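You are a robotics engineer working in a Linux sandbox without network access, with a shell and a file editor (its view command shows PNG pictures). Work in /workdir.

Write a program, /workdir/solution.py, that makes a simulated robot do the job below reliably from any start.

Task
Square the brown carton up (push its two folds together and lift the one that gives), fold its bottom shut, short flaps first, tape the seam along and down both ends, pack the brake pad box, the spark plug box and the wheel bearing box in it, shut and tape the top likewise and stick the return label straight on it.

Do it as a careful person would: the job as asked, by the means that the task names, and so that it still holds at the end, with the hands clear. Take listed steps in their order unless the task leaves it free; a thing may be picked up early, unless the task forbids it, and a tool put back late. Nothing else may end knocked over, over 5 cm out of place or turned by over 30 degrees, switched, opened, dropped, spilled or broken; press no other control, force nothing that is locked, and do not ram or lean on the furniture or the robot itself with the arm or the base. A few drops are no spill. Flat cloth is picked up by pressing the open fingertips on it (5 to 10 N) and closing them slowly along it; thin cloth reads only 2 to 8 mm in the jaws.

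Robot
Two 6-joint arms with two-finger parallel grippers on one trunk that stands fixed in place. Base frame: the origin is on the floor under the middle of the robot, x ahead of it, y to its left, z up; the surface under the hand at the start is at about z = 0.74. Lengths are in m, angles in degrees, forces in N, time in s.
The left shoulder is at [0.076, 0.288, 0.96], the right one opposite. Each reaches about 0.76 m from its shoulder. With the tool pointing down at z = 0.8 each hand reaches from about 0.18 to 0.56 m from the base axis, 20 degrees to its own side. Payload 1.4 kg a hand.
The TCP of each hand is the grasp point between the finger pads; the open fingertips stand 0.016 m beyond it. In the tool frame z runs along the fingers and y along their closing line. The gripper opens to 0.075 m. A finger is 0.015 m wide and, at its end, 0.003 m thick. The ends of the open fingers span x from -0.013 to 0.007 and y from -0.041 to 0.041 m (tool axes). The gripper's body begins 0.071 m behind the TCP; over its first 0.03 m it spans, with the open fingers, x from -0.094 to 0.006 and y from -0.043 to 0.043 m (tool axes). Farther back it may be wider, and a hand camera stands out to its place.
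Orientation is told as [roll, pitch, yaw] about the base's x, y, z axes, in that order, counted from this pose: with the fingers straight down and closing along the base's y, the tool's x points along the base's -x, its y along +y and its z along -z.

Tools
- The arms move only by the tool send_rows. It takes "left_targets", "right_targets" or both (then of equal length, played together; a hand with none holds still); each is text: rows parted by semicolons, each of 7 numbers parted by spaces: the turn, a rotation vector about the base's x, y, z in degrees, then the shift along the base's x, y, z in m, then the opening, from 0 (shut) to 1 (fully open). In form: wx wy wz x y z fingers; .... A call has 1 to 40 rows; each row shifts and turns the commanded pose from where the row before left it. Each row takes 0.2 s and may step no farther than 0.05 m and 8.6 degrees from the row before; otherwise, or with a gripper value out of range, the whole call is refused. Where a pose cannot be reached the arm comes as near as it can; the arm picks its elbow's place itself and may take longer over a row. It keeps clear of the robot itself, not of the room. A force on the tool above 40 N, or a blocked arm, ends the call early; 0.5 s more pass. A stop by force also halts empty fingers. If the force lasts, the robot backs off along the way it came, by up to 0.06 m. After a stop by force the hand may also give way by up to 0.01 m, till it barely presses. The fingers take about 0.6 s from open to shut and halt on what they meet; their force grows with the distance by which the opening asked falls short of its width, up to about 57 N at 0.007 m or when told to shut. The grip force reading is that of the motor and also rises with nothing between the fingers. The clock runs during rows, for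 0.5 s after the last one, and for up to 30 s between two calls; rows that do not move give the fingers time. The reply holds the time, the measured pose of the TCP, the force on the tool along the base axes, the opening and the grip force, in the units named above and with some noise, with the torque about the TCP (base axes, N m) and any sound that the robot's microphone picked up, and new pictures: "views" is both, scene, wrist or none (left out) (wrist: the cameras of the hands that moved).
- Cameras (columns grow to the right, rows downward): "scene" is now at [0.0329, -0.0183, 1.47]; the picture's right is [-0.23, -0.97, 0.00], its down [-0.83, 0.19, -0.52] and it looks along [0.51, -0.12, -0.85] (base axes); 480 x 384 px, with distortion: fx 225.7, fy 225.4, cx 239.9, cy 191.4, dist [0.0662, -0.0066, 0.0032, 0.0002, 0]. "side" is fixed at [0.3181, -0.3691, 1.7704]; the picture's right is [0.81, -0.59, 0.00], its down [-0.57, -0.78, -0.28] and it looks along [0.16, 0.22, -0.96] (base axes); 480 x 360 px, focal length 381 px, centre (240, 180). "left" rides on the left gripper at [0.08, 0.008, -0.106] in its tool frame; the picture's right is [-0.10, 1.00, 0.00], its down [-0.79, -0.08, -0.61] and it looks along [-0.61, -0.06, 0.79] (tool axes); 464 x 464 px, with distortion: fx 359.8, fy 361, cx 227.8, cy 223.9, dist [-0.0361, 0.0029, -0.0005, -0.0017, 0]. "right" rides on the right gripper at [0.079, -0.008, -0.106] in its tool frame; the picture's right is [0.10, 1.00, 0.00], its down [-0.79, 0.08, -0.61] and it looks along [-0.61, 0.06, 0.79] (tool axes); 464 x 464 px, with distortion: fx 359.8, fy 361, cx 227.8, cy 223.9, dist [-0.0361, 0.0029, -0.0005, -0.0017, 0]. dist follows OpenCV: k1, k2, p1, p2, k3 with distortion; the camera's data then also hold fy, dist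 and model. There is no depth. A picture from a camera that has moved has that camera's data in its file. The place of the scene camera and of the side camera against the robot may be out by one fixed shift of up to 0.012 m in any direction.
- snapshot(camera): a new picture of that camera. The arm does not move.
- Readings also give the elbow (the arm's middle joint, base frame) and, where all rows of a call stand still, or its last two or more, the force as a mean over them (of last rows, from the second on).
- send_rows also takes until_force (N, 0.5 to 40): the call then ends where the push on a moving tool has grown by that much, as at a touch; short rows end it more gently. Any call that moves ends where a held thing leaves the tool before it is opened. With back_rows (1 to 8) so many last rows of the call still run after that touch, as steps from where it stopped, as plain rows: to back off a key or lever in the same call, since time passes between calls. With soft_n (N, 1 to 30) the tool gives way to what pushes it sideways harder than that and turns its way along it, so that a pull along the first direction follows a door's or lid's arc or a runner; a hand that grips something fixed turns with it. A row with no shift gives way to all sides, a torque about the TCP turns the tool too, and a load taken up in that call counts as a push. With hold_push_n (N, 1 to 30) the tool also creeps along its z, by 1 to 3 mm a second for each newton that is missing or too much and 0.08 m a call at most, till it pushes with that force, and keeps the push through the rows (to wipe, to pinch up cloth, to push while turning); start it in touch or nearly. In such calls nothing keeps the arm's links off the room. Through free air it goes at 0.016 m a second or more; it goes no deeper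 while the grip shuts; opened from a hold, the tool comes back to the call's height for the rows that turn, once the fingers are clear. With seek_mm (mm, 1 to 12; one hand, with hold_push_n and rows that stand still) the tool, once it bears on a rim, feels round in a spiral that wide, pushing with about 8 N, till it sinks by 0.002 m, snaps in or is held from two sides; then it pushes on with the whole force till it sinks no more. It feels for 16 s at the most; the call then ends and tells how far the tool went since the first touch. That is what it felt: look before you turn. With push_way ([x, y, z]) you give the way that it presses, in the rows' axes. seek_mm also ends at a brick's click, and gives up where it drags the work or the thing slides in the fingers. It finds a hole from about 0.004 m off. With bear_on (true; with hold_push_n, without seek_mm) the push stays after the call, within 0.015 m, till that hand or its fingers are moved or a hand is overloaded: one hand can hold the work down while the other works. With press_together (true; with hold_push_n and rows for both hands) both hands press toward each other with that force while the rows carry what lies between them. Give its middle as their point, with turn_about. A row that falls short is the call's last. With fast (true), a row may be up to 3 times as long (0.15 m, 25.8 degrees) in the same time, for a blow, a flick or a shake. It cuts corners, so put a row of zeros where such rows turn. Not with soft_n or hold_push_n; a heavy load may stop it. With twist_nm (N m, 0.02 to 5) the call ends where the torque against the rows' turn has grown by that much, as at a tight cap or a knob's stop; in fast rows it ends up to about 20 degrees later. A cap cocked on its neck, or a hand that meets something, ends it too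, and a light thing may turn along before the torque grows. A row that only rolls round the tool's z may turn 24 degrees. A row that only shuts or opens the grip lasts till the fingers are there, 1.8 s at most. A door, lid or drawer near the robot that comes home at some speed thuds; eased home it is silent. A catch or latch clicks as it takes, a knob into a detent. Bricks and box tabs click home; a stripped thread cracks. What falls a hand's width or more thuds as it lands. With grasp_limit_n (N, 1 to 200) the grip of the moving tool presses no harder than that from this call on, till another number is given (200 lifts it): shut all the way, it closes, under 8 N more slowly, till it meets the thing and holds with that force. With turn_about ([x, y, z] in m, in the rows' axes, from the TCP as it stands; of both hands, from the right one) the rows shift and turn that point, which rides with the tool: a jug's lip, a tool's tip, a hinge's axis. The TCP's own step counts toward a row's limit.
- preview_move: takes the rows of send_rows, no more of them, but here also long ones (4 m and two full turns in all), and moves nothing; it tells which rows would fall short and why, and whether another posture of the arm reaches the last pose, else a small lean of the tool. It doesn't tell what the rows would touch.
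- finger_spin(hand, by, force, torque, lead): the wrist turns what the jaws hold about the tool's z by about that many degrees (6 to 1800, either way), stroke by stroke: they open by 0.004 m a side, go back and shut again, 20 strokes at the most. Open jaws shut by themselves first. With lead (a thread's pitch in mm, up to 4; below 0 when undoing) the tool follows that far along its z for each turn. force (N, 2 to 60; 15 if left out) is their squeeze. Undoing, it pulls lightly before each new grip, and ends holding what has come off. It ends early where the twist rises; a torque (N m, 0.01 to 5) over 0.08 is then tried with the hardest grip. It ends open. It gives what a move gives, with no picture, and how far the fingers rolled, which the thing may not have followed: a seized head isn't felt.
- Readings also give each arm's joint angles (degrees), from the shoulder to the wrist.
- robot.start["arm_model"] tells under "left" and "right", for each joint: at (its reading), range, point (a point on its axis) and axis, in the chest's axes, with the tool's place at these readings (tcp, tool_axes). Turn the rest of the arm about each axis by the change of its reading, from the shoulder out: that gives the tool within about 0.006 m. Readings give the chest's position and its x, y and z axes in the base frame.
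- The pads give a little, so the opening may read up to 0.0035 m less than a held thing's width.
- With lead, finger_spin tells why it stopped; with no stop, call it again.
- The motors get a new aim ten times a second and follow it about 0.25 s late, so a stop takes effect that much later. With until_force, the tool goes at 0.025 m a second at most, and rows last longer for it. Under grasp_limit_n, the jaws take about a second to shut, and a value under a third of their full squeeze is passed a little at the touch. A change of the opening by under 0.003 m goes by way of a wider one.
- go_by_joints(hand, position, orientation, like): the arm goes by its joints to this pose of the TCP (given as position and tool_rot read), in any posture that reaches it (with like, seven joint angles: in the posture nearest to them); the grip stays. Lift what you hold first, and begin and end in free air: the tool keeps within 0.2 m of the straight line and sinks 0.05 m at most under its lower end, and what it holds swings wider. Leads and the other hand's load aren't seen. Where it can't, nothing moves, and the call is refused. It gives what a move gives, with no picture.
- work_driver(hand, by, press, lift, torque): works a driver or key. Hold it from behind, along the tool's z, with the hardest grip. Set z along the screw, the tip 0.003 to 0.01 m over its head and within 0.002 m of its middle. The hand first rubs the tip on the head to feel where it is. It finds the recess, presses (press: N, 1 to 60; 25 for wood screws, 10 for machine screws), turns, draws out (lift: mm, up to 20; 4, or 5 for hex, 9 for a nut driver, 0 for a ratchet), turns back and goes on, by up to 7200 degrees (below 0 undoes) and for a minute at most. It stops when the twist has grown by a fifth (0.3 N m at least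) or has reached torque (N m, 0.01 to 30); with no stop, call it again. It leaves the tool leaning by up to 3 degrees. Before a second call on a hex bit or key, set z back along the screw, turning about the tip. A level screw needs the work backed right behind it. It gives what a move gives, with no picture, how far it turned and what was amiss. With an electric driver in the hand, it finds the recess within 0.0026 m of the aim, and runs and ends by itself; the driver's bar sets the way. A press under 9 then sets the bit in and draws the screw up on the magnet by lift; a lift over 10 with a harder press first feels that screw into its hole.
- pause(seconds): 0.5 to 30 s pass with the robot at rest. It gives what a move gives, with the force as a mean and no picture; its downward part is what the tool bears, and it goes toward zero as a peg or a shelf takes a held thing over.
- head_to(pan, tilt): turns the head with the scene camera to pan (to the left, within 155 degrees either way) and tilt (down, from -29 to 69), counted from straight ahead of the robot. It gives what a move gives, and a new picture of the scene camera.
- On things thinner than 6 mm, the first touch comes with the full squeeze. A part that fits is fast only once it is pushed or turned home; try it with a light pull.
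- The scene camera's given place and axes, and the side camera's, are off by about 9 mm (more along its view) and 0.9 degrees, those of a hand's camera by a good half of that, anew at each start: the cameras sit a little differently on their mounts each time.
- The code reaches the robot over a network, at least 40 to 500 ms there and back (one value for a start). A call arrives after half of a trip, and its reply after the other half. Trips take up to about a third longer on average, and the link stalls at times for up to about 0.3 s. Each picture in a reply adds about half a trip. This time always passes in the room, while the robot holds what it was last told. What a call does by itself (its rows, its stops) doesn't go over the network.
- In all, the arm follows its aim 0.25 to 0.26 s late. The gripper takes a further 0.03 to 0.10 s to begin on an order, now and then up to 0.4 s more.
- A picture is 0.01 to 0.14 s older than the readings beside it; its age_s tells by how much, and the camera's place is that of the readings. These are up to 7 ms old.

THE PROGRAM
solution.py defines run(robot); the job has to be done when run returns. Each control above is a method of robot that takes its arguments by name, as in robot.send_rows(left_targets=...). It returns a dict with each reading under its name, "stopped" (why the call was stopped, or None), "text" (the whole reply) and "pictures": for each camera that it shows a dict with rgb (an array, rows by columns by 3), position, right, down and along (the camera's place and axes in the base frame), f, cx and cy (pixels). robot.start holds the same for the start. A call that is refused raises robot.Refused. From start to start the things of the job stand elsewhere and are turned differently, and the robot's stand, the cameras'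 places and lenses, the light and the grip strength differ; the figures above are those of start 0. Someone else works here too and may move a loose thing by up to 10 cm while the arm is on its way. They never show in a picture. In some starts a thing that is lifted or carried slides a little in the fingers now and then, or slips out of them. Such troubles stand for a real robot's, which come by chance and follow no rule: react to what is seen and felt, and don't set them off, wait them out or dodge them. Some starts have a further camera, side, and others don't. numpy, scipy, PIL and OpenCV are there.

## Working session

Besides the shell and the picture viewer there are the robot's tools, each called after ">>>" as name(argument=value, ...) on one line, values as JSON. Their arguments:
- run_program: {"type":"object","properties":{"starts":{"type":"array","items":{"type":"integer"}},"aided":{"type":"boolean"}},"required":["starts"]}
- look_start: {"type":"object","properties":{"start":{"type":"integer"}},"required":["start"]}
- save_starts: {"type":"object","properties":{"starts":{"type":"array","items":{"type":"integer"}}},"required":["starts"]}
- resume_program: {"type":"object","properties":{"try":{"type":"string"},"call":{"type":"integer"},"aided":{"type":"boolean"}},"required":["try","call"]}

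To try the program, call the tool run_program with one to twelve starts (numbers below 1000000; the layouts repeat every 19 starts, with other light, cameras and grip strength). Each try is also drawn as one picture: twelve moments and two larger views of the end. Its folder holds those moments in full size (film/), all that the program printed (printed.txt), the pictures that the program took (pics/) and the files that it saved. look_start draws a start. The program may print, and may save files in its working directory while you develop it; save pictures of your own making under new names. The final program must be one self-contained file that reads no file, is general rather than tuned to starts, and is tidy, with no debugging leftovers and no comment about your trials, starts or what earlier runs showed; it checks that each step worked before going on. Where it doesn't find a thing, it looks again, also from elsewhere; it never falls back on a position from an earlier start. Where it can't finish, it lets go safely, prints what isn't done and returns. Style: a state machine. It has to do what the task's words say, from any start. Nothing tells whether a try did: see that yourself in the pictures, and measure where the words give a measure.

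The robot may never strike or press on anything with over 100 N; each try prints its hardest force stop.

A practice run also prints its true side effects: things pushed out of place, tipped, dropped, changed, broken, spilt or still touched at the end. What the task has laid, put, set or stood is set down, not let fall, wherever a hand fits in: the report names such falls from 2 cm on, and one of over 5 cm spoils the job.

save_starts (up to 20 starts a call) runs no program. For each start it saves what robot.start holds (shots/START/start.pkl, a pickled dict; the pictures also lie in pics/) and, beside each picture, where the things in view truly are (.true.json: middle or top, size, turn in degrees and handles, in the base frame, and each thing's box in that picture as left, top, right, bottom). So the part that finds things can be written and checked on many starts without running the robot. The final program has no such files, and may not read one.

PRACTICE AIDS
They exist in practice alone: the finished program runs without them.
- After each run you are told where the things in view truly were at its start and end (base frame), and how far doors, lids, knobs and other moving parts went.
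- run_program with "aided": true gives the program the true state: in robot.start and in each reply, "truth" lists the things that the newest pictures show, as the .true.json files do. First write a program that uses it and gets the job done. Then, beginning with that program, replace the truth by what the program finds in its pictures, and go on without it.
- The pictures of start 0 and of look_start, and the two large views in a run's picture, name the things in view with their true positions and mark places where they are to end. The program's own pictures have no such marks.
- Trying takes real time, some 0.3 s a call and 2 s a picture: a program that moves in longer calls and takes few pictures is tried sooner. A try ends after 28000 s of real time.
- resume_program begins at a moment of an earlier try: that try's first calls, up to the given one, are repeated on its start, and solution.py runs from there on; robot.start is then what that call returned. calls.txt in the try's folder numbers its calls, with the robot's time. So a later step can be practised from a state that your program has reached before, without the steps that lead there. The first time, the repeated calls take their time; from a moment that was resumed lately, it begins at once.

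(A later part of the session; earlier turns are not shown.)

```bash
cd /workdir && wc -l src/*.py dev/*.py && ls runs | tail -5
```

```text
   175 src/a_geo.py
   214 src/b_body.py
   138 src/c_model.py
   254 src/e_job.py
    28 dev/aik.py
     4 dev/base.py
    18 dev/cam.py
    18 dev/cart.py
    38 dev/dry.py
    35 dev/dry2.py
    24 dev/gun.py
    38 dev/hook.py
    27 dev/jhook.py
    73 dev/kin.py
     6 dev/lg.py
    90 dev/lib.py
    19 dev/mont.py
    11 dev/off.py
    68 dev/ops.py
   113 dev/ops2.py
    66 dev/ops3.py
    29 dev/ops4.py
     3 dev/st.py
    40 dev/truth.py
    32 dev/x0.py
    17 dev/x1.py
    12 dev/x10.py
    14 dev/x2.py
    21 dev/x3.py
    16 dev/x4.py
     9 dev/x5.py
    15 dev/x6.py
    16 dev/x7.py
    18 dev/x8.py
    15 dev/x9.py
     8 dev/y1.py
     5 dev/y2.py
     8 dev/y3.py
    18 dev/y4.py
  1753 total
037_start14
038_start14
039_start14
040_start14
041_start14
```

```bash
cd /workdir && cat src/a_geo.py src/b_body.py
```

```text
import math
from collections import namedtuple

import cv2
import numpy as np
from scipy.optimize import least_squares
from scipy.spatial.transform import Rotation

X, Y, Z = np.eye(3)
HANDS = ('left', 'right')
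SIDE = {'left': 1, 'right': -1}
OTHER = {'left': 'right', 'right': 'left'}
DOWN = np.diag([-1.0, 1.0, -1.0])
TIP = 0.016


# ---------------------------------------------------------------- geometry

def vec(*values):
    return np.array(values, float)


def unit(v):
    return v / np.linalg.norm(v, axis=-1, keepdims=True)


def turn(degrees):
    """The rotation matrix of a rotation vector given in degrees."""
    return Rotation.from_rotvec(np.radians(degrees)).as_matrix()


def turn_of(R):
    return np.degrees(Rotation.from_matrix(R).as_rotvec())


def yawed(degrees):
    return turn(degrees * Z)


def heading(v):
    return math.degrees(math.atan2(v[1], v[0]))


def wrap(degrees, period=360.0):
    return (degrees + period / 2) % period - period / 2


def tool(roll, pitch, yaw):
    """The tool's axes (as columns) for an orientation as the robot tells it."""
    return Rotation.from_euler('xyz', [roll, pitch, yaw], degrees=True).as_matrix() @ DOWN


def behind(tip, R):
    """The TCP that puts the fingertips at tip."""
    return tip - TIP * R[..., 2]


Block = namedtuple('Block', 'centre axes half')


def distance_to(points, block):
    """Signed distance of points from a block."""
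    d = np.abs((points - block.centre) @ block.axes) - block.half
    return np.linalg.norm(np.maximum(d, 0), axis=-1) + np.minimum(d.max(-1), 0)


# ---------------------------------------------------------------- the arms

def hand_spheres(opening):
    """Spheres (x, y, z, radius) that cover the gripper, in tool axes. The fingertips come first."""
    gap = 0.0375 * opening
    finger = [(-0.007, 0.001, 0.012, 0.004), (0.002, 0.001, 0.012, 0.004), (-0.017, 0.003, -0.002, 0.005),
              (0.001, 0.003, -0.002, 0.005), (-0.032, 0.005, -0.018, 0.007), (-0.016, 0.005, -0.018, 0.007),
              (0.0, 0.006, -0.018, 0.007), (-0.048, 0.008, -0.035, 0.009), (-0.025, 0.009, -0.035, 0.01),
              (-0.003, 0.011, -0.035, 0.011), (-0.072, 0.016, -0.058, 0.014), (-0.04, 0.018, -0.057, 0.016),
              (-0.007, 0.02, -0.057, 0.016)]
    spheres = [(x, s * (gap + y), z, r) for x, y, z, r in finger for s in (1, -1)]
    spheres += [(x, y, -0.083, 0.016) for x in (-0.08, -0.044, -0.008) for y in (-0.029, 0, 0.029)]
    spheres += [(-0.044, 0, z, 0.034) for z in (-0.11, -0.14, -0.17)]
    spheres += [(x, 0, -0.117, 0.009) for x in (0.005, 0.02, 0.035, 0.05, 0.065)] + [(0.087, 0, -0.113, 0.021)]
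    return np.array(spheres)


class Arm:
    """Closed-form kinematics of one arm, derived from the model that the robot gives.

    Angles (radians): heading, lean of the upper arm, elbow, wrist pitch, wrist swing and wrist roll.
    """
    JOINTS = [0, 1, 3, 4, 5, 6]
    STIFFNESS = vec(80, 80, 80, 12, 12, 12)

    def __init__(self, model, chest):
        at, span, point, axis = (np.array(model[k], float)[self.JOINTS] for k in ('at', 'range', 'point', 'axis'))
        point, tcp, R = point + chest, np.array(model['tcp']) + chest, np.array(model['tool_axes']).T
        reach = np.linalg.lstsq(np.column_stack([R[:, 2], -axis[4]]), point[4] - point[5], rcond=None)[0][0]
        wrist = point[5] + reach * R[:, 2]
        self.base = vec(point[0][0], point[0][1], point[1][2])
        self.offset = np.linalg.norm(point[1] - self.base)
        self.links = np.linalg.norm([point[2] - point[1], point[3] - point[2], wrist - point[3]], axis=1)
        self.wrist = R.T @ (wrist - tcp)
        q = self.angles(tcp, R)[0]
        sense = np.sign((self.chain(q)[3] * axis).sum(1))
        self.limits = np.sort(q[:, None] + sense[:, None] * np.radians(span - at[:, None]), axis=1)

    def angles(self, p, R):
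        """The joint angles for TCP poses, and the length that the arm has to spare there."""
        w = p + R @ self.wrist - self.base
        yaw = np.arctan2(w[..., 1], w[..., 0])
        out = np.stack([np.cos(yaw), np.sin(yaw), 0 * yaw], -1)
        z = R[..., 2]
        swing = np.arcsin(np.clip((z * np.cross(Z, out)).sum(-1), -1, 1))
        pitch = np.arctan2((z * out).sum(-1), -z[..., 2])
        hinge = -out * np.cos(pitch)[..., None] - Z * np.sin(pitch)[..., None]
        roll = np.arctan2((hinge * R[..., 1]).sum(-1), (hinge * R[..., 0]).sum(-1))
        a, b, c = self.links
        r = np.hypot(w[..., 0], w[..., 1]) - self.offset - c * np.sin(pitch)
        h = w[..., 2] + c * np.cos(pitch)
        far = np.hypot(r, h)
        lean = np.arctan2(r, h) - np.arccos(np.clip((a * a + far * far - b * b) / (2 * a * far), -1, 1))
        elbow = np.pi - np.arccos(np.clip((a * a + b * b - far * far) / (2 * a * b), -1, 1))
        return np.stack([yaw, lean, elbow, np.pi - pitch - lean - elbow, swing, roll], -1), a + b - far

    def room(self, p, R):
        """Degrees left to the nearest joint limit; below zero, the pose is out of reach."""
        q, spare = self.angles(p, R)
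        to_limit = np.degrees(np.minimum(q - self.limits[:, 0], self.limits[:, 1] - q)).min(-1)
        return np.minimum(np.minimum(to_limit, spare * 1500), 80 - np.degrees(np.abs(q[..., 4])))

    def eased(self, p, R):
        """The nearest pose that keeps off the wrist's limits; it keeps the place if it can."""
        for _ in range(6):
            q = self.angles(p, R)[0]
            within = np.clip(q, self.limits[:, 0] + 0.04, self.limits[:, 1] - 0.04)
            within[2] = max(within[2], 0.25)
            if np.abs(q - within).max() < 0.002:
                return p, R
            nearest, R = self.chain(within)[:2]
        return nearest, R

    def chain(self, q):
        """TCP, tool axes, and a point and the axis of each joint."""
        yaw, lean, elbow, bend, swing, roll = (q[..., i, None] for i in range(6))
        out = np.cos(yaw) * X + np.sin(yaw) * Y
        across = np.cross(Z, out)
        pitch = np.pi - bend - lean - elbow
        shoulder = self.base + self.offset * out
        middle = shoulder + self.links[0] * (np.sin(lean) * out + np.cos(lean) * Z)
        end = middle + self.links[1] * (np.sin(lean + elbow) * out + np.cos(lean + elbow) * Z)
        link = np.sin(pitch) * out - np.cos(pitch) * Z
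        wrist = end + self.links[2] * link
        z = np.cos(swing) * link + np.sin(swing) * across
        hinge = -np.cos(pitch) * out - np.sin(pitch) * Z
        x = np.cos(roll) * hinge - np.sin(roll) * np.cross(z, hinge)
        R = np.stack([x, np.cross(z, x), z], -1)
        points = np.stack([self.base + 0 * out, shoulder, middle, end, wrist, wrist], -2)
        return wrist - R @ self.wrist, R, points, np.stack([Z + 0 * out, across, across, across, -hinge, -z], -2)

    def pushing(self, p, R, loads):
        """The command under which the soft arm rests at (p, R) while it exerts these (point, force) loads."""
        q = self.angles(p, R)[0]
        _, _, points, axes = self.chain(q)
        torque = sum(np.cross(axes, at - points) @ force for at, force in loads)
        return self.chain(q + torque / self.STIFFNESS)[:2]

    def spheres(self, q, carried):
        """Centres and radii of spheres that cover the arm and what is fixed to its tool."""
        p, R, points, axes = self.chain(q)
        _, shoulder, middle, end, wrist, _ = (points[..., i, :] for i in range(6))
        top = axes[..., 4, :]
        links = [wrist + 0.04 * top, wrist + 0.07 * top, end + 0.05 * top, end]
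        links += [middle + k * (end - middle) for k in (0.8, 0.6, 0.4, 0.2, 0.0)]
        links += [shoulder + k * (middle - shoulder) for k in (0.75, 0.5, 0.25, 0.0)]
        on_tool = p[..., None, :] + carried[:, :3] @ np.swapaxes(R, -1, -2)
        radii = np.r_[carried[:, 3], 0.036, 0.036, 0.032, 0.045, [0.043] * 4, 0.06, [0.045] * 3, 0.06]
        return np.concatenate([on_tool, np.stack(links, -2)], -2), radii


class Trouble(Exception):
    """A step did not work."""


class NoWay(Trouble):
    """No collision-free way was found."""


TABLE = 0.74
FIXTURES = [Block(vec(0.5, 0, TABLE - 0.2), np.eye(3), vec(1, 2, 0.2)),
            Block(vec(-0.04, 0, 0.7), np.eye(3), vec(0.2, 0.42, 0.2)),
            Block(vec(-0.04, 0, 1.2), np.eye(3), vec(0.06, 0.05, 0.3))]


class Body:
    """The robot's calls, the commanded poses that persist between them, and moves that keep clear of things."""

    def __init__(self, robot):
        self.robot = robot
        self.reading = robot.start
        self.arms = {h: Arm(robot.start['arm_model'][h], np.array(robot.start['chest position'])) for h in HANDS}
        self.aim = {h: self.pose(h) for h in HANDS}
        self.opening = {h: 1.0 for h in HANDS}
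        self.load = {h: np.zeros((0, 4)) for h in HANDS}
        self.random = np.random.default_rng(0)

    def call(self, name, **arguments):
        try:
            reply = getattr(self.robot, name)(**arguments)
        except self.robot.Refused as refusal:
            raise Trouble('a call was refused: %s' % refusal)
        self.reading = {**self.reading, **reply}
        return reply

    def pose(self, h):
        return np.array(self.reading[h + '_position']), tool(*self.reading[h + '_tool_rot'])

    def force(self, h):
        return np.array(self.reading[h + '_ft_force'])

    def width(self, h):
        return self.reading[h + '_opening']

    def follow(self, paths, step=0.04, swing=8.0, rest=0, **options):
        """Send the hands through lists of poses, side by side. A third entry in a pose sets the opening."""
        paths = {h: [path] if isinstance(path, tuple) else list(path) for h, path in paths.items()}
        rows, aims = {h: [] for h in paths}, {h: [] for h in paths}
        now, opening = dict(self.aim), dict(self.opening)
        for i in range(max(map(len, paths.values()))):
            goals = {h: path[min(i, len(path) - 1)] for h, path in paths.items()}
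            goals = {h: self.arms[h].eased(*goal[:2]) + goal[2:] for h, goal in goals.items()}
            moves = {h: (turn_of(goals[h][1] @ now[h][1].T), goals[h][0] - now[h][0]) for h in paths}
            count = max(1, *(math.ceil(max(np.linalg.norm(w) / swing, np.linalg.norm(d) / step)) for w, d in moves.values()))
            for h, (w, d) in moves.items():
                opening[h] = goals[h][2] if len(goals[h]) > 2 else opening[h]
                rows[h] += [np.r_[w / count, d / count, opening[h]]] * count
                aims[h] += [(now[h][0] + d * k / count, turn(w * k / count) @ now[h][1]) for k in range(1, count + 1)]
                now[h] = goals[h][:2]
        for h in paths:
            rows[h] += [np.r_[np.zeros(6), opening[h]]] * rest
            aims[h] += aims[h][-1:] * rest
        total = len(next(iter(rows.values())))
        for first in range(0, total, 40):
            last = min(first + 40, total)
            text = {h + '_targets': ';'.join(' '.join('%.6f' % v for v in row) for row in rows[h][first:last]) for h in paths}
            reply = self.call('send_rows', views='none', **text, **options)
            cut_short = reply['stopped'] or any('out of reach' in key for key in reply)
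            for h in paths:
                self.aim[h] = self.pose(h) if cut_short else aims[h][last - 1]
                self.opening[h] = rows[h][last - 1][6]
            if cut_short:
                raise Trouble('a move was cut short: %s' % (reply['stopped'] or 'out of reach'))

    def track(self, ways, limit=15.0, gain=0.8, loads=None, **options):
        """Follow poses one by one, adding to each command what the soft arms lagged behind the one before."""
        lag = {h: np.zeros(6) for h in ways[0]} if loads is None else loads
        for way in ways:
            goal = {h: self.arms[h].angles(*way[h][:2])[0] for h in way}
            self.follow({h: (*self.arms[h].chain(goal[h] + lag[h])[:2], *way[h][2:]) for h in way}, **options)
            for h in way:
                lag[h] = lag[h] + gain * (goal[h] - self.arms[h].angles(*self.pose(h))[0])
                lag[h] *= min(1.0, limit / max(np.linalg.norm(self.force(h)), 1.0))
        return lag

    def grip(self, h, opening, **options):
        self.follow({h: (*self.aim[h], opening)}, **options)

    def shift(self, moves, **options):
        self.follow({h: (self.aim[h][0] + d, self.aim[h][1]) for h, d in moves.items()}, **options)

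    def cover(self, h, opening=None):
        return np.vstack([hand_spheres(self.opening[h] if opening is None else opening), self.load[h]])

    def gaps(self, h, q, blocks, opening=None, other=None):
        """For joint angles q, each sphere's gap to the blocks and to the other arm, and the spheres' centres."""
        centres, radii = self.arms[h].spheres(q, self.cover(h, opening))
        gap = np.min([distance_to(centres, block) for block in blocks + FIXTURES], axis=0)
        gap[..., -2:] = 1.0
        if other is not False:
            arm = self.arms[OTHER[h]]
            spots, sizes = arm.spheres(arm.angles(*(other or self.pose(OTHER[h])))[0], self.cover(OTHER[h]))
            large = sizes > 0.0135
            large[:2] = True
            square = (centres ** 2).sum(-1)[..., None] + (spots[large] ** 2).sum(-1) - 2 * centres @ spots[large].T
            gap = np.minimum(gap, (np.sqrt(np.maximum(square, 0)) - sizes[large]).min(-1) - 0.01)
        return gap - radii, centres

    def route(self, h, start, goal, blocks, margin=0.025):
        """Joint angles along a way from start to goal that keeps off the blocks."""
        arm = self.arms[h]
        ends = np.array([arm.angles(*start)[0], arm.angles(*goal)[0]])
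        end_gaps, end_centres = self.gaps(h, ends, blocks)
        low, high = np.minimum(arm.limits[:, 0] + 0.1, ends.min(0)), np.maximum(arm.limits[:, 1] - 0.1, ends.max(0))
        low[2], low[4], high[4] = min(0.4, ends[:, 2].min()), min(-1.3, ends[:, 4].min()), max(1.3, ends[:, 4].max())

        def ways(vias, count):
            knots = np.concatenate([np.tile(ends[0], (len(vias), 1, 1)), vias, np.tile(ends[1], (len(vias), 1, 1))], 1)
            k = np.arange(1, count + 1)[:, None] / count
            return np.concatenate([knots[:, i, None] * (1 - k) + knots[:, i + 1, None] * k for i in range(3)], 1)

        def rate(vias, count=9):
            q = ways(vias, count)
            gap, centres = self.gaps(h, q, blocks)
            near = [end_gaps[i] + 0.25 * np.linalg.norm(centres - end_centres[i], axis=-1) for i in (0, 1)]
            lack = np.maximum(np.minimum(margin, np.minimum(*near)) - gap, 0).max(-1)
            length = np.linalg.norm(np.diff(q, axis=1, prepend=np.tile(ends[0], (len(q), 1, 1))) * [1, 1, 1, .5, .5, .3], axis=-1)
            return length.sum(1) + 150 * lack.max(1) + 300 * lack.mean(1), lack.max(1)

        straight = ends[0] + vec(1 / 3, 2 / 3)[:, None] * (ends[1] - ends[0])
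        best = straight
        if rate(best[None], 16)[1][0] > 0.003:
            lifts = [vec(0, -a, -b, 0, 0, 0) for a in (0.1, 0.3, 0.6) for b in (-0.3, 0, 0.25, 0.5)]
            pool = np.array([base + lift for base in (straight, ends) for lift in lifts] + [straight])
            for spread in (0.4, 0.3, 0.2, 0.15, 0.1, 0.07, 0.05, 0.03):
                pool = np.clip(pool, low, high)
                elite = pool[np.argsort(rate(pool)[0])[:4]]
                best = elite[0]
                if spread < 0.15 and rate(best[None], 16)[1][0] < 0.003:
                    break
                noise = self.random.normal(0, spread, (36, 2, 6)) * (self.random.random((36, 2, 6)) < 0.5)
                pool = np.concatenate([elite, np.repeat(elite, 9, 0) + noise])
            if rate(best[None], 16)[1][0] > 0.7 * margin:
                raise NoWay('no free way for the %s hand' % h)
        return np.vstack([ends[0], ways(best[None], 30)[0]])

    def travel(self, h, goal, blocks, step=0.045, swing=8.0):
        """Take one hand to a pose through free air."""
        p, R = self.arms[h].chain(self.route(h, self.aim[h], goal[:2], blocks))[:2]
        cost = np.maximum(np.linalg.norm(np.diff(p, axis=0), axis=1) / step,
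                          np.linalg.norm(turn_of(R[1:] @ R[:-1].transpose(0, 2, 1)), axis=1) / swing)
        marks, spent = [], 0
        for i, c in enumerate(cost):
            if spent + c > 1:
                marks.append(i)
                spent = 0
            spent += c
        self.follow({h: [(p[i], R[i]) for i in marks] + [goal]}, step=step * 1.02, swing=swing * 1.02)

    def worth(self, h, p, R, scenes, opening=None, others=None, margin=0.015, touching=True):
        """How good each way (first axis) through poses (second axis) is: 1 for ample room, below 0 for none.

        scenes holds the blocks at each pose. Fingers that are touching need less room toward their tips.
        """
        room = self.arms[h].room(p, R).min(-1)
        worth = np.minimum(room / 10, 1.0) - 5 * (room < 2)
        able = np.nonzero(room >= 2)[0]
        for k, blocks in enumerate(scenes if len(able) else []):
            q = self.arms[h].angles(p[able, k], R[able, k])[0]
            gap = self.gaps(h, q, blocks, opening, others[k] if others else False)[0]
            need = np.full(gap.shape[-1], margin)
            if touching:
                gap[:, :4] = 1.0
                need[4:26] = np.minimum(margin, 0.15 * (TIP - hand_spheres(0)[4:26, 2]))
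            worth[able] = np.minimum(worth[able], (gap / need).min(-1))
        return worth

    def bearing(self, h, tip, R, force):
        """The command under which the fingertips rest at tip and exert that force."""
        return self.arms[h].pushing(behind(tip, R), R, [(tip, force)])

    def tip(self, h):
        p, R = self.pose(h)
        return p + TIP * R[:, 2]

    def bring(self, goals, blocks):
        """Take the hands to their poses one after the other, setting the opening first."""
        for order in (list(goals), list(goals)[::-1]):
            try:
                for h in order:
                    if len(goals[h]) > 2 and abs(goals[h][2] - self.opening[h]) > 0.01:
                        self.opening[h] = goals[h][2]
                    if np.linalg.norm(goals[h][0] - self.aim[h][0]) + np.abs(goals[h][1] - self.aim[h][1]).sum() > 1e-3:
                        self.travel(h, goals[h], blocks)
                return
            except NoWay as trouble:
                failure = trouble
        raise failure


def side_by_side(ways):
    """A list of poses for each hand, from a list of moments that each hold a pose for each hand."""
    return {h: [way[h] for way in ways] for h in ways[0]}


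def leaning(toward, tilt, spin=0):
    return leanings([tilt], [toward], [spin])[0]


def leanings(tilts, headings, spins):
    """Tool axes for each tilt from straight down, toward each heading, with each spin about the fingers."""
    grid = np.array(np.meshgrid(headings, tilts, spins, indexing='ij')).reshape(3, -1).T
    return Rotation.from_euler('ZYZ', grid * [1, -1, 1], degrees=True).as_matrix() @ DOWN
```

```bash
cd /workdir && cat src/c_model.py src/e_job.py
```

```text
# ---------------------------------------------------------------- the carton

LENGTH, WIDTH, HEIGHT, FLAP, CARD = 0.24, 0.17, 0.101, 0.085, 0.004


class Carton:
    """The squared carton. Its axes run along the seam, across it, and toward the end that is worked on."""

    def __init__(self, centre, axes, flaps=(0, 0, 0, 0), legs=True):
        self.centre, self.axes, self.flaps, self.legs = centre, axes, list(flaps), legs

    def at(self, *local):
        return self.centre + self.axes @ vec(*local)

    def hinge(self, i):
        """Middle of a flap's hinge, the way out from its wall, and half its length; 0 and 1 are the short flaps."""
        sign, long = 1 - 2 * (i % 2), i > 1
        out = sign * self.axes[:, int(long)]
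        middle = self.centre + out * (WIDTH if long else LENGTH) / 2 + self.axes[:, 2] * (HEIGHT / 2 - (0 if long else CARD))
        return middle, out, (LENGTH if long else WIDTH - 2 * CARD) / 2

    def flap_axes(self, i, angle):
        """The way from hinge to edge of a flap that is folded by angle, and the normal of its outer face."""
        out, up, a = self.hinge(i)[1], self.axes[:, 2], math.radians(angle)
        return up * math.cos(a) - out * math.sin(a), out * math.cos(a) + up * math.sin(a)

    def flap_block(self, i, angle):
        middle, _, half = self.hinge(i)
        along, normal = self.flap_axes(i, angle)
        return Block(middle + along * FLAP / 2, np.column_stack([along, normal, np.cross(along, normal)]), vec(FLAP / 2, CARD / 2, half))

    def trunk(self):
        legs = FLAP if self.legs else 0
        return Block(self.at(0, 0, -legs / 2), self.axes, vec(LENGTH + CARD, WIDTH + CARD, HEIGHT + CARD + legs) / 2)

    def walls(self):
        _, _, half = self.trunk()
        depth = self.trunk().centre
        return [Block(depth + s * self.axes[:, k] * (half[k] - CARD / 2), self.axes, np.where(np.arange(3) == k, CARD / 2, half))
                for k in (0, 1) for s in (1, -1)]

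    def blocks(self, hollow=False, without=()):
        flaps = [self.flap_block(i, a) for i, a in enumerate(self.flaps) if i not in without]
        return flaps + (self.walls() if hollow else [self.trunk()])

    def hull(self):
        """One block round all of it."""
        rise = FLAP * math.cos(math.radians(min(min(self.flaps), 90)))
        centre, axes, half = self.trunk()
        return Block(centre + axes[:, 2] * rise / 2, axes, half + Z * rise / 2)

    def moved(self, centre, axes):
        return Carton(centre, axes, self.flaps, self.legs)

    def settled(self, x, y, axes):
        """The carton with these axes, resting on the table at (x, y)."""
        trial = self.moved(vec(x, y, 0), axes)
        centre, _, half = trial.hull()
        return self.moved(vec(x, y, TABLE - centre[2] + np.abs(axes[2]) @ half), axes)

    def way_to(self, goal, count, lift):
        """Poses on the way to goal that stay that far above the table."""
        swing, way = turn_of(goal.axes @ self.axes.T), []
        for k in np.linspace(0, 1, count):
            low = self.settled(*(self.centre + k * (goal.centre - self.centre))[:2], turn(k * swing) @ self.axes)
            way.append(low.moved(low.centre + lift * Z, low.axes))
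        return [self] + way + [goal]

    def touching(self, i, angle, R, radius, station=0.0):
        """Where the fingertips are when fingers with axes R lie against the outer face of a flap."""
        along, normal = self.flap_axes(i, angle)
        outline = (FINGER_OUTLINE - TIP * Z) @ R.T
        standoff = np.where(radius + outline @ along <= FLAP, CARD / 2 - outline @ normal, -1).max()
        return self.hinge(i)[0] + station * self.axes[:, int(i < 2)] + radius * along + standoff * normal

    def end_on(self, i, tilt):
        """Tool axes that lean in over an end wall, with the jaws across the seam."""
        out = self.hinge(i)[1]
        z = -Z * math.cos(math.radians(tilt)) - out * math.sin(math.radians(tilt))
        y = np.cross(out, Z)
        return np.column_stack([np.cross(y, z), y, z])


def finger_outline():
    """Points along the edges of the shut fingers, in tool axes."""
    z, knots = np.linspace(TIP, -0.06, 26), [-TIP, 0.002, 0.018, 0.035, 0.06]
    back = np.interp(-z, knots, [-0.010, -0.021, -0.038, -0.056, -0.086])
    thick = np.interp(-z, knots, [0.003, 0.008, 0.013, 0.021, 0.036])
    return np.vstack([np.column_stack([x + 0 * z, s * k * thick, z]) for x, k in ((back, 0.8), (0.006, 1)) for s in (1, -1)])


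FINGER_OUTLINE = finger_outline()
Blank = namedtuple('Blank', 'fold axes angle')
Blank.__doc__ = """The carton before it is square: the middle of its left fold on the table, axes with x from the right
fold to the left one, and the angle by which its narrow walls have risen."""


def blank_block(blank):
    lean, rise = WIDTH * math.cos(math.radians(blank.angle)), WIDTH * math.sin(math.radians(blank.angle)) + 0.008
    left, right = max(0, -lean), -LENGTH - max(0, lean)
    return Block(blank.fold + blank.axes @ vec((left + right) / 2, 0, rise / 2), blank.axes, vec(left - right, HEIGHT + 2 * FLAP, rise) / 2)


# ---------------------------------------------------------------- the tape gun

ROLLER, GUN_WEIGHT = vec(0.105, -0.058, 0), 3.6
GUN_SPHERES = np.array([(0.03 * math.cos(a), 0.03 * math.sin(a), 0, 0.033) for a in np.arange(6) * math.pi / 3]
                       + [(0.105, -0.058, w, 0.013) for w in (-0.015, 0.015)] + [(0.07, -0.035, 0, 0.028)]
                       + [(u, -0.0255, 0, 0.017) for u in (-0.12, -0.145, -0.172)])


def compose(a, b):
    return a[0] + a[1] @ b[0], a[1] @ b[1]


def invert(a):
    return -a[1].T @ a[0], a[1].T


def gun_blocks(gun):
    """A gun's pose is its hub, and axes with x from the handle to the head and z along the hub."""
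    return [Block(gun[0] + gun[1] @ vec(0.03, -0.005, 0), gun[1], vec(0.087, 0.062, 0.029)),
            Block(gun[0] + gun[1] @ vec(-0.125, -0.0255, 0), gun[1], vec(0.063, 0.011, 0.017))]


def gun_grasp(pitch, backward):
    """The tool's pose in the gun's axes."""
    return vec(-0.09, -0.0255, -0.004), tool(0, -pitch, 0) @ yawed(180 * backward)


def gun_rolling(roller, way, lean):
    """The gun upright on its roller, its handle leaning by that many degrees along the way."""
    along = -Z * math.cos(math.radians(lean)) - way * math.sin(math.radians(lean))
    hub = np.cross(Z, way)
    axes = np.column_stack([along, np.cross(hub, along), hub])
    return roller - axes @ ROLLER, axes


# ---------------------------------------------------------------- the job

PARKED = {h: (vec(0.17, 0.55 * SIDE[h], 1.02), tool(0, -15, 60 * SIDE[h])) for h in HANDS}
FOLDING_PLACE, TAPING_PLACE = (-0.13, 87), (-0.22, 123)


class Job:
    """The state machine. Each state is a method that returns the name of the next one."""

    def __init__(self, body, eyes):
        self.body, self.eyes = body, eyes
        self.things, self.gun, self.gun_home, self.work_x = {}, None, None, None
        self.blank, self.carton, self.face = None, None, 'bottom'

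    # ------------------------------------------------------------ helpers

    def obstacles(self, without=()):
        """Blocks for all but the carton."""
        blocks = [block for name, block in self.things.items() if name not in without]
        return blocks + (gun_blocks(self.gun) if self.gun and 'gun' not in without else [])

    def everything(self):
        own = self.carton.blocks(hollow=True) if self.carton else [blank_block(self.blank)] if self.blank else []
        return self.obstacles() + own

    def park(self):
        self.body.bring(PARKED, self.everything())

    def see_blank(self):
        self.park()
        self.blank = self.eyes.blank(self.blank)
        return self.blank

    def see_carton(self):
        self.park()
        self.carton = self.eyes.carton(self.carton)
        return self.carton

    def place(self, where, tipped=0):
        y, toward = where
        return self.carton.settled(self.work_x, y, yawed(toward) @ turn(tipped * X))

    def is_at(self, where, reach, degrees):
        goal = self.place(where)
        return (np.linalg.norm((goal.centre - self.carton.centre)[:2]) < reach
                and abs(wrap(heading(self.carton.axes[:, 0]) - where[1])) < degrees)

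    def clasp_axes(self, h, way):
        """The best tool axes, in the carton's axes, for bearing on an end wall all along a way, and their worth."""
        options = []
        for slant in np.radians([45, 55, 62, 68]):
            for around in np.radians(np.arange(0, 360, 10)):
                lean = vec(0, math.cos(around), math.sin(around))
                z = -SIDE[h] * X * math.cos(slant) - lean * math.sin(slant)
                options += [np.column_stack([x, np.cross(z, x), z]) for x in (np.cross(X, lean), np.cross(lean, X))]
        R = np.array([[pose.axes @ option for pose in way] for option in options])
        tips = np.array([pose.at(SIDE[h] * (LENGTH / 2 + 0.008), 0, 0) for pose in way])
        worth = self.body.worth(h, behind(tips, R), R, [self.obstacles() + pose.blocks() for pose in way], 0)
        return options[np.argmax(worth)], worth.max()

    def carry(self, goal, lift, squeeze=9.0):
        """Clasp the carton by its end walls and set it down at goal. The hands may leave the last of a tipping to it."""
        body, start = self.body, self.carton
        swing, plans = turn_of(goal.axes @ start.axes.T), []
        tipping = np.linalg.norm(swing[:2]) > 45
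        for short in (0, 8, 16, 24) if tipping else (0,):
            way = start.way_to(goal.moved(goal.centre, goal.axes @ turn(-short * X)), 6, lift)
            way[-1] = start.settled(*goal.centre[:2], way[-1].axes)
            found = {h: self.clasp_axes(h, way) for h in HANDS}
            plans.append((min(worth for _, worth in found.values()) - short / 80, way, found))
            if plans[-1][0] > 0.7:
                break
        worth, way, found = max(plans, key=lambda plan: plan[0])
        if worth < -0.5:
            raise NoWay('the hands have no room to clasp the carton')

        def holding(pose, force=0.0, gap=0.0, weight=0.0):
            return {h: (*body.bearing(h, pose.at(SIDE[h] * (LENGTH / 2 + 0.005 + gap), 0, 0), pose.axes @ found[h][0],
                                      weight * Z - SIDE[h] * force * pose.axes[:, 0]), 0) for h in HANDS}

        body.bring(holding(start, gap=0.03), self.everything())
        body.track([holding(start, gap=0.02), holding(start, gap=0.012)], step=0.015)
        body.follow(holding(start, squeeze), step=0.012, swing=3, rest=1)
        self.carton, down = goal, goal.moved(goal.centre - 0.005 * Z, way[-1].axes)
        body.follow(side_by_side([holding(pose, squeeze, weight=1.0) for pose in way[1:-1]]), step=0.02, swing=5)
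        body.follow(side_by_side([holding(way[-1], squeeze), holding(down, squeeze)]), step=0.008, swing=3)
        body.follow(side_by_side([holding(down), holding(down, gap=0.03)]), step=0.012, swing=3)

    # ------------------------------------------------------------ states: squaring

    def survey(self):
        self.park()
        self.things, self.gun, edge = self.eyes.survey()
        self.gun_home = self.gun
        self.blank = self.eyes.blank(None)
        self.work_x = float(np.clip(edge + 0.12, 0.39, 0.43))
        while self.work_x > edge + 0.1 and distance_to(vec(self.work_x + 0.13, -0.25, 0.78), self.things['stand']) < 0.04:
            self.work_x -= 0.01
        return 'straighten'

    def straighten(self):
        """Drag the flat carton under two fingertips until its folds lie left and right."""
        body, blank = self.body, self.blank
        middle, error = blank_block(blank).centre, wrap(90 - heading(blank.axes[:, 0]))
        right_fold = max(block.centre[1] + np.abs(block.axes[1]) @ block.half for block in gun_blocks(self.gun)) + 0.05
        goal = vec(self.work_x + 0.02, max(np.clip(middle[1], -0.26, -0.2), right_fold + 0.205), middle[2])
        if blank.angle > 12 or abs(error) < 8 and np.linalg.norm(goal - middle) < 0.04:
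            return 'square'
        swing = np.clip(error, -35, 35)

        def pressing(k, force, height=0.0):
            spoke, poses = yawed(swing * (k - 0.5)) @ (0.1 * Y), {}
            for h in HANDS:
                tip = middle + min(1, 1.5 * k) * (goal - middle) + SIDE[h] * spoke
                tip[2] = TABLE + 0.01 + height
                poses[h] = (*body.bearing(h, tip, leaning(-50 * SIDE[h] + 15, 35), -force * Z), 0)
            return poses

        body.bring(pressing(0, 0, 0.04), self.everything())
        body.follow(pressing(0, 7), step=0.012)
        body.track([pressing(k, 7) for k in (0.33, 0.67, 1)], gain=0, step=0.015)
        body.follow(pressing(1, 0, 0.05), step=0.02)
        self.blank = Blank(goal + yawed(swing) @ (blank.fold - middle), yawed(swing) @ blank.axes, blank.angle)
        self.see_blank()
        return 'straighten'

    def square(self):
        """Push the folds together, lift the right one, and bend the walls past square so that they spring back to it."""
        body, blank = self.body, self.blank
        frame, first = blank.axes @ yawed(-90), blank.angle if blank.angle > 12 else 0

        def slid(angle):
            return 0.13 * np.clip((angle - max(first, 25)) / 60, 0, 1)

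        def holding(angle, push, gap=0.0, height=0.0, down=0.0):
            a, radius = math.radians(angle), np.interp(angle, [0, 25, 60, 100], [0.171, 0.168, 0.158, 0.148])
            fold = blank.fold - slid(angle) * blank.axes[:, 0]
            chord = vec(0, LENGTH + WIDTH * math.cos(a), -WIDTH * math.sin(a))
            right = fold + frame @ vec(0, -LENGTH - radius * math.cos(a) - gap, radius * math.sin(a) + height - 0.004)
            left = fold + frame @ vec(0, 0.004 + gap, height - 0.002)
            force = push * unit(chord) * (1, 1, angle > 24) - down * Z
            roll = np.interp(angle, [35, 55, 95, 120], [14, 25, 48, 62]), np.interp(angle, [25, 80], [14, 28])
            return {'left': (*body.bearing('left', left, frame @ tool(-roll[0], -10, 0), frame @ vec(0, -0.9 * force[1], -5 * (height == 0))), 0),
                    'right': (*body.bearing('right', right, frame @ tool(roll[1], -10, 0), frame @ force), 0)}

        body.bring(holding(first, 0, 0.025, 0.05), self.everything())
        body.follow(holding(first, 0, 0.025, down=3), step=0.015)
        if not first:
            body.follow(side_by_side([holding(0, 8, down=2), holding(0, 20, down=1)]), step=0.006, swing=3, rest=1)
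            body.follow(side_by_side([holding(angle, 20) for angle in (6, 12, 18, 24)]), step=0.005, swing=3)
        pushes = {30: 12, 37: 10, 45: 8, 55: 6, 65: 5, 75: 4, 85: 3.5, 100: 3, 110: 3, 120: 3}
        body.follow(side_by_side([holding(angle, push) for angle, push in pushes.items() if angle > first]), step=0.008, swing=3)
        fold, hinge = (blank.fold - (slid(120) + k) * blank.axes[:, 0] for k in (0, LENGTH))
        body.shift({'left': 0.13 * blank.axes[:, 0] + 0.05 * Z}, step=0.015)

        def bending(angle, force):
            a = math.radians(angle)
            tip = hinge + frame @ vec(0, 0.025, 0) + frame @ vec(0, -math.cos(a), math.sin(a)) * 0.14
            return body.bearing('right', tip, frame @ tool(25, -10, 0), frame @ vec(0, 0.3, -1) * force)

        body.follow({'right': [bending(125, 1), bending(135, 4), bending(140, 8)]}, step=0.008, swing=3, rest=1)
        body.follow({'right': [bending(angle, 0) for angle in (130, 115, 100, 85, 70)]}, step=0.012, swing=3)
        self.blank = Blank(fold + 0.03 * blank.axes[:, 0], blank.axes, 86)
        return 'stand_up' if abs(self.see_blank().angle - 90) < 14 else 'straighten'

    def stand_up(self):
        blank = self.blank
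        middle = blank_block(blank).centre
        self.carton = Carton(middle, blank.axes @ turn(-90 * X)).settled(*middle[:2], blank.axes @ turn(-90 * X))
        self.carry(self.place(FOLDING_PLACE), 0.015)
        self.see_carton()
        return 'fold_short'

    # ------------------------------------------------------------ states: shutting

    def fold_short(self):
        """Fold the short flaps in, and on past level where there is room, so that they stay down."""
        if not self.is_at(FOLDING_PLACE, 0.035, 8):
            self.carry(self.place(FOLDING_PLACE), 0.002)
            self.see_carton()
        body, carton = self.body, self.carton
        first, last = carton.flaps[:2], (175, 175 if self.face == 'bottom' else 108)

        def folding(angle, force=0.0, gap=0.0, back=False):
            poses = {}
            for i, h in enumerate(HANDS):
                a = np.clip(angle, 0.59 * (last[i] - 12) - 5 if back else first[i], last[i])
                R = turn(-carton.axes[:, 0] * np.interp(a, [20, 70, 120, 170], [10, 3, 3, 10]))
                R = R @ carton.end_on(i, np.interp(a, [60, 110, 160, 175], [45, 35, 14, 4]))
                normal = carton.flap_axes(i, a)[1]
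                tip = carton.touching(i, a, R, np.interp(a, [60, 140], [0.058, 0.05]), -0.008) + gap * normal
                poses[h] = (*body.bearing(h, tip, R, -force * normal), 0.6)
            return poses

        body.bring(folding(0, gap=0.025), self.everything())
        body.track([folding(0, gap=0.012), folding(0, gap=0.004)], step=0.012)
        body.follow(side_by_side([folding(a, np.interp(a, [0, 30, 150], [2, 4.5, 6])) for a in range(10, 181, 11)]), step=0.012, swing=4, rest=1)
        body.follow(side_by_side([folding(a, back=True) for a in (165, 145, 120, 95, 70, 50)] + [folding(50, gap=0.03, back=True)]), step=0.015)
        carton.flaps[:2] = [0.59 * (a - 12) for a in last]
        flaps = self.see_carton().flaps
        return 'fold_long' if flaps[0] > 88 and flaps[1] > 45 else 'fold_short'

    def fold_long(self):
        """The right hand keeps its short flap down and backs the carton while the left folds the far flap; then they swap."""
        body, carton = self.body, self.carton
        toward, across = heading(carton.axes[:, 0]), carton.axes[:, 1]
        job = {'left': (3, leaning(toward - 190, 60), -0.03), 'right': (2, leaning(toward - 80, 45), -0.03)}

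        def on_flap(h, angle, force=0 * Z, gap=0.0):
            i, R, station = job[h]
            return (*body.bearing(h, carton.touching(i, angle, R, 0.066, station) + gap * carton.flap_axes(i, angle)[1], R, force), 0)

        def straddling(height, force=0 * Z, gap=0.0, back=0.0):
            R = turn(-12 * carton.axes[:, 0]) @ carton.end_on(1, 52)
            tip = carton.at(-0.08 - back, WIDTH / 2 + CARD / 2 - 0.024 + gap, HEIGHT / 2 - 0.004 + height)
            return (*body.bearing('right', tip, R, force), 0.65)

        def fold(h, brace):
            angles, force, goal = np.arange(-20, 111, 2.0), 7.0, 0
            arc = np.array([on_flap(h, a)[0] for a in angles])
            for _ in range(14):
                reached = angles[np.argmin(np.linalg.norm(arc - body.pose(h)[0], axis=1))]
                if reached > 84:
                    return
                force = np.clip(force + 0.12 * (goal - reached), 2, 14)
                goal = min(92, max(goal, reached + 18))
                along, normal = carton.flap_axes(job[h][0], goal - 8)
                push = -force * normal - 2 * along
                body.follow({h: on_flap(h, goal, push), OTHER[h]: brace(-push * (1, 1, 0))}, step=0.015)
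            raise Trouble('a long flap does not go down')

        body.bring({'right': straddling(0.04, gap=0.015, back=0.075), 'left': on_flap('left', carton.flaps[3], gap=0.025)}, self.everything())
        body.track([{'right': straddling(0.04, gap=0.015, back=0.06)}, {'right': straddling(0.04, gap=0.015, back=0.035)}], step=0.015)
        body.follow({'right': [straddling(0.02, -3 * Z, 0.012, 0.01), straddling(0, -5 * Z, 0.008), straddling(0, -5 * Z)],
                     'left': on_flap('left', carton.flaps[3])}, step=0.012)
        fold('left', lambda force: straddling(0, force - 5 * Z))
        body.follow({'left': on_flap('left', 90, -18 * Z), 'right': straddling(0, gap=0.015)}, step=0.015)
        body.follow({'right': straddling(0.04, gap=0.015, back=0.075)}, step=0.02)
        carton.flaps[1], carton.flaps[3] = 92, 90
        body.bring({'right': on_flap('right', carton.flaps[2], gap=0.025)}, self.everything())
        body.follow({'right': on_flap('right', carton.flaps[2])}, step=0.012)
        fold('right', lambda force: on_flap('left', 90, 0.7 * force - 18 * Z))
        body.follow({h: [on_flap(h, a) for a in (90, 70, 46)] + [on_flap(h, 46, gap=0.025)] for h in HANDS}, step=0.015)
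        carton.flaps[2:] = 48, 48
        return 'swing' if min(self.see_carton().flaps[2:]) > 35 else 'fold_short'

    def swing(self):
        if self.is_at(TAPING_PLACE, 0.025, 5):
            return 'take_gun'
        self.carry(self.place(TAPING_PLACE), 0.002)
        self.see_carton()
        return 'swing'
```

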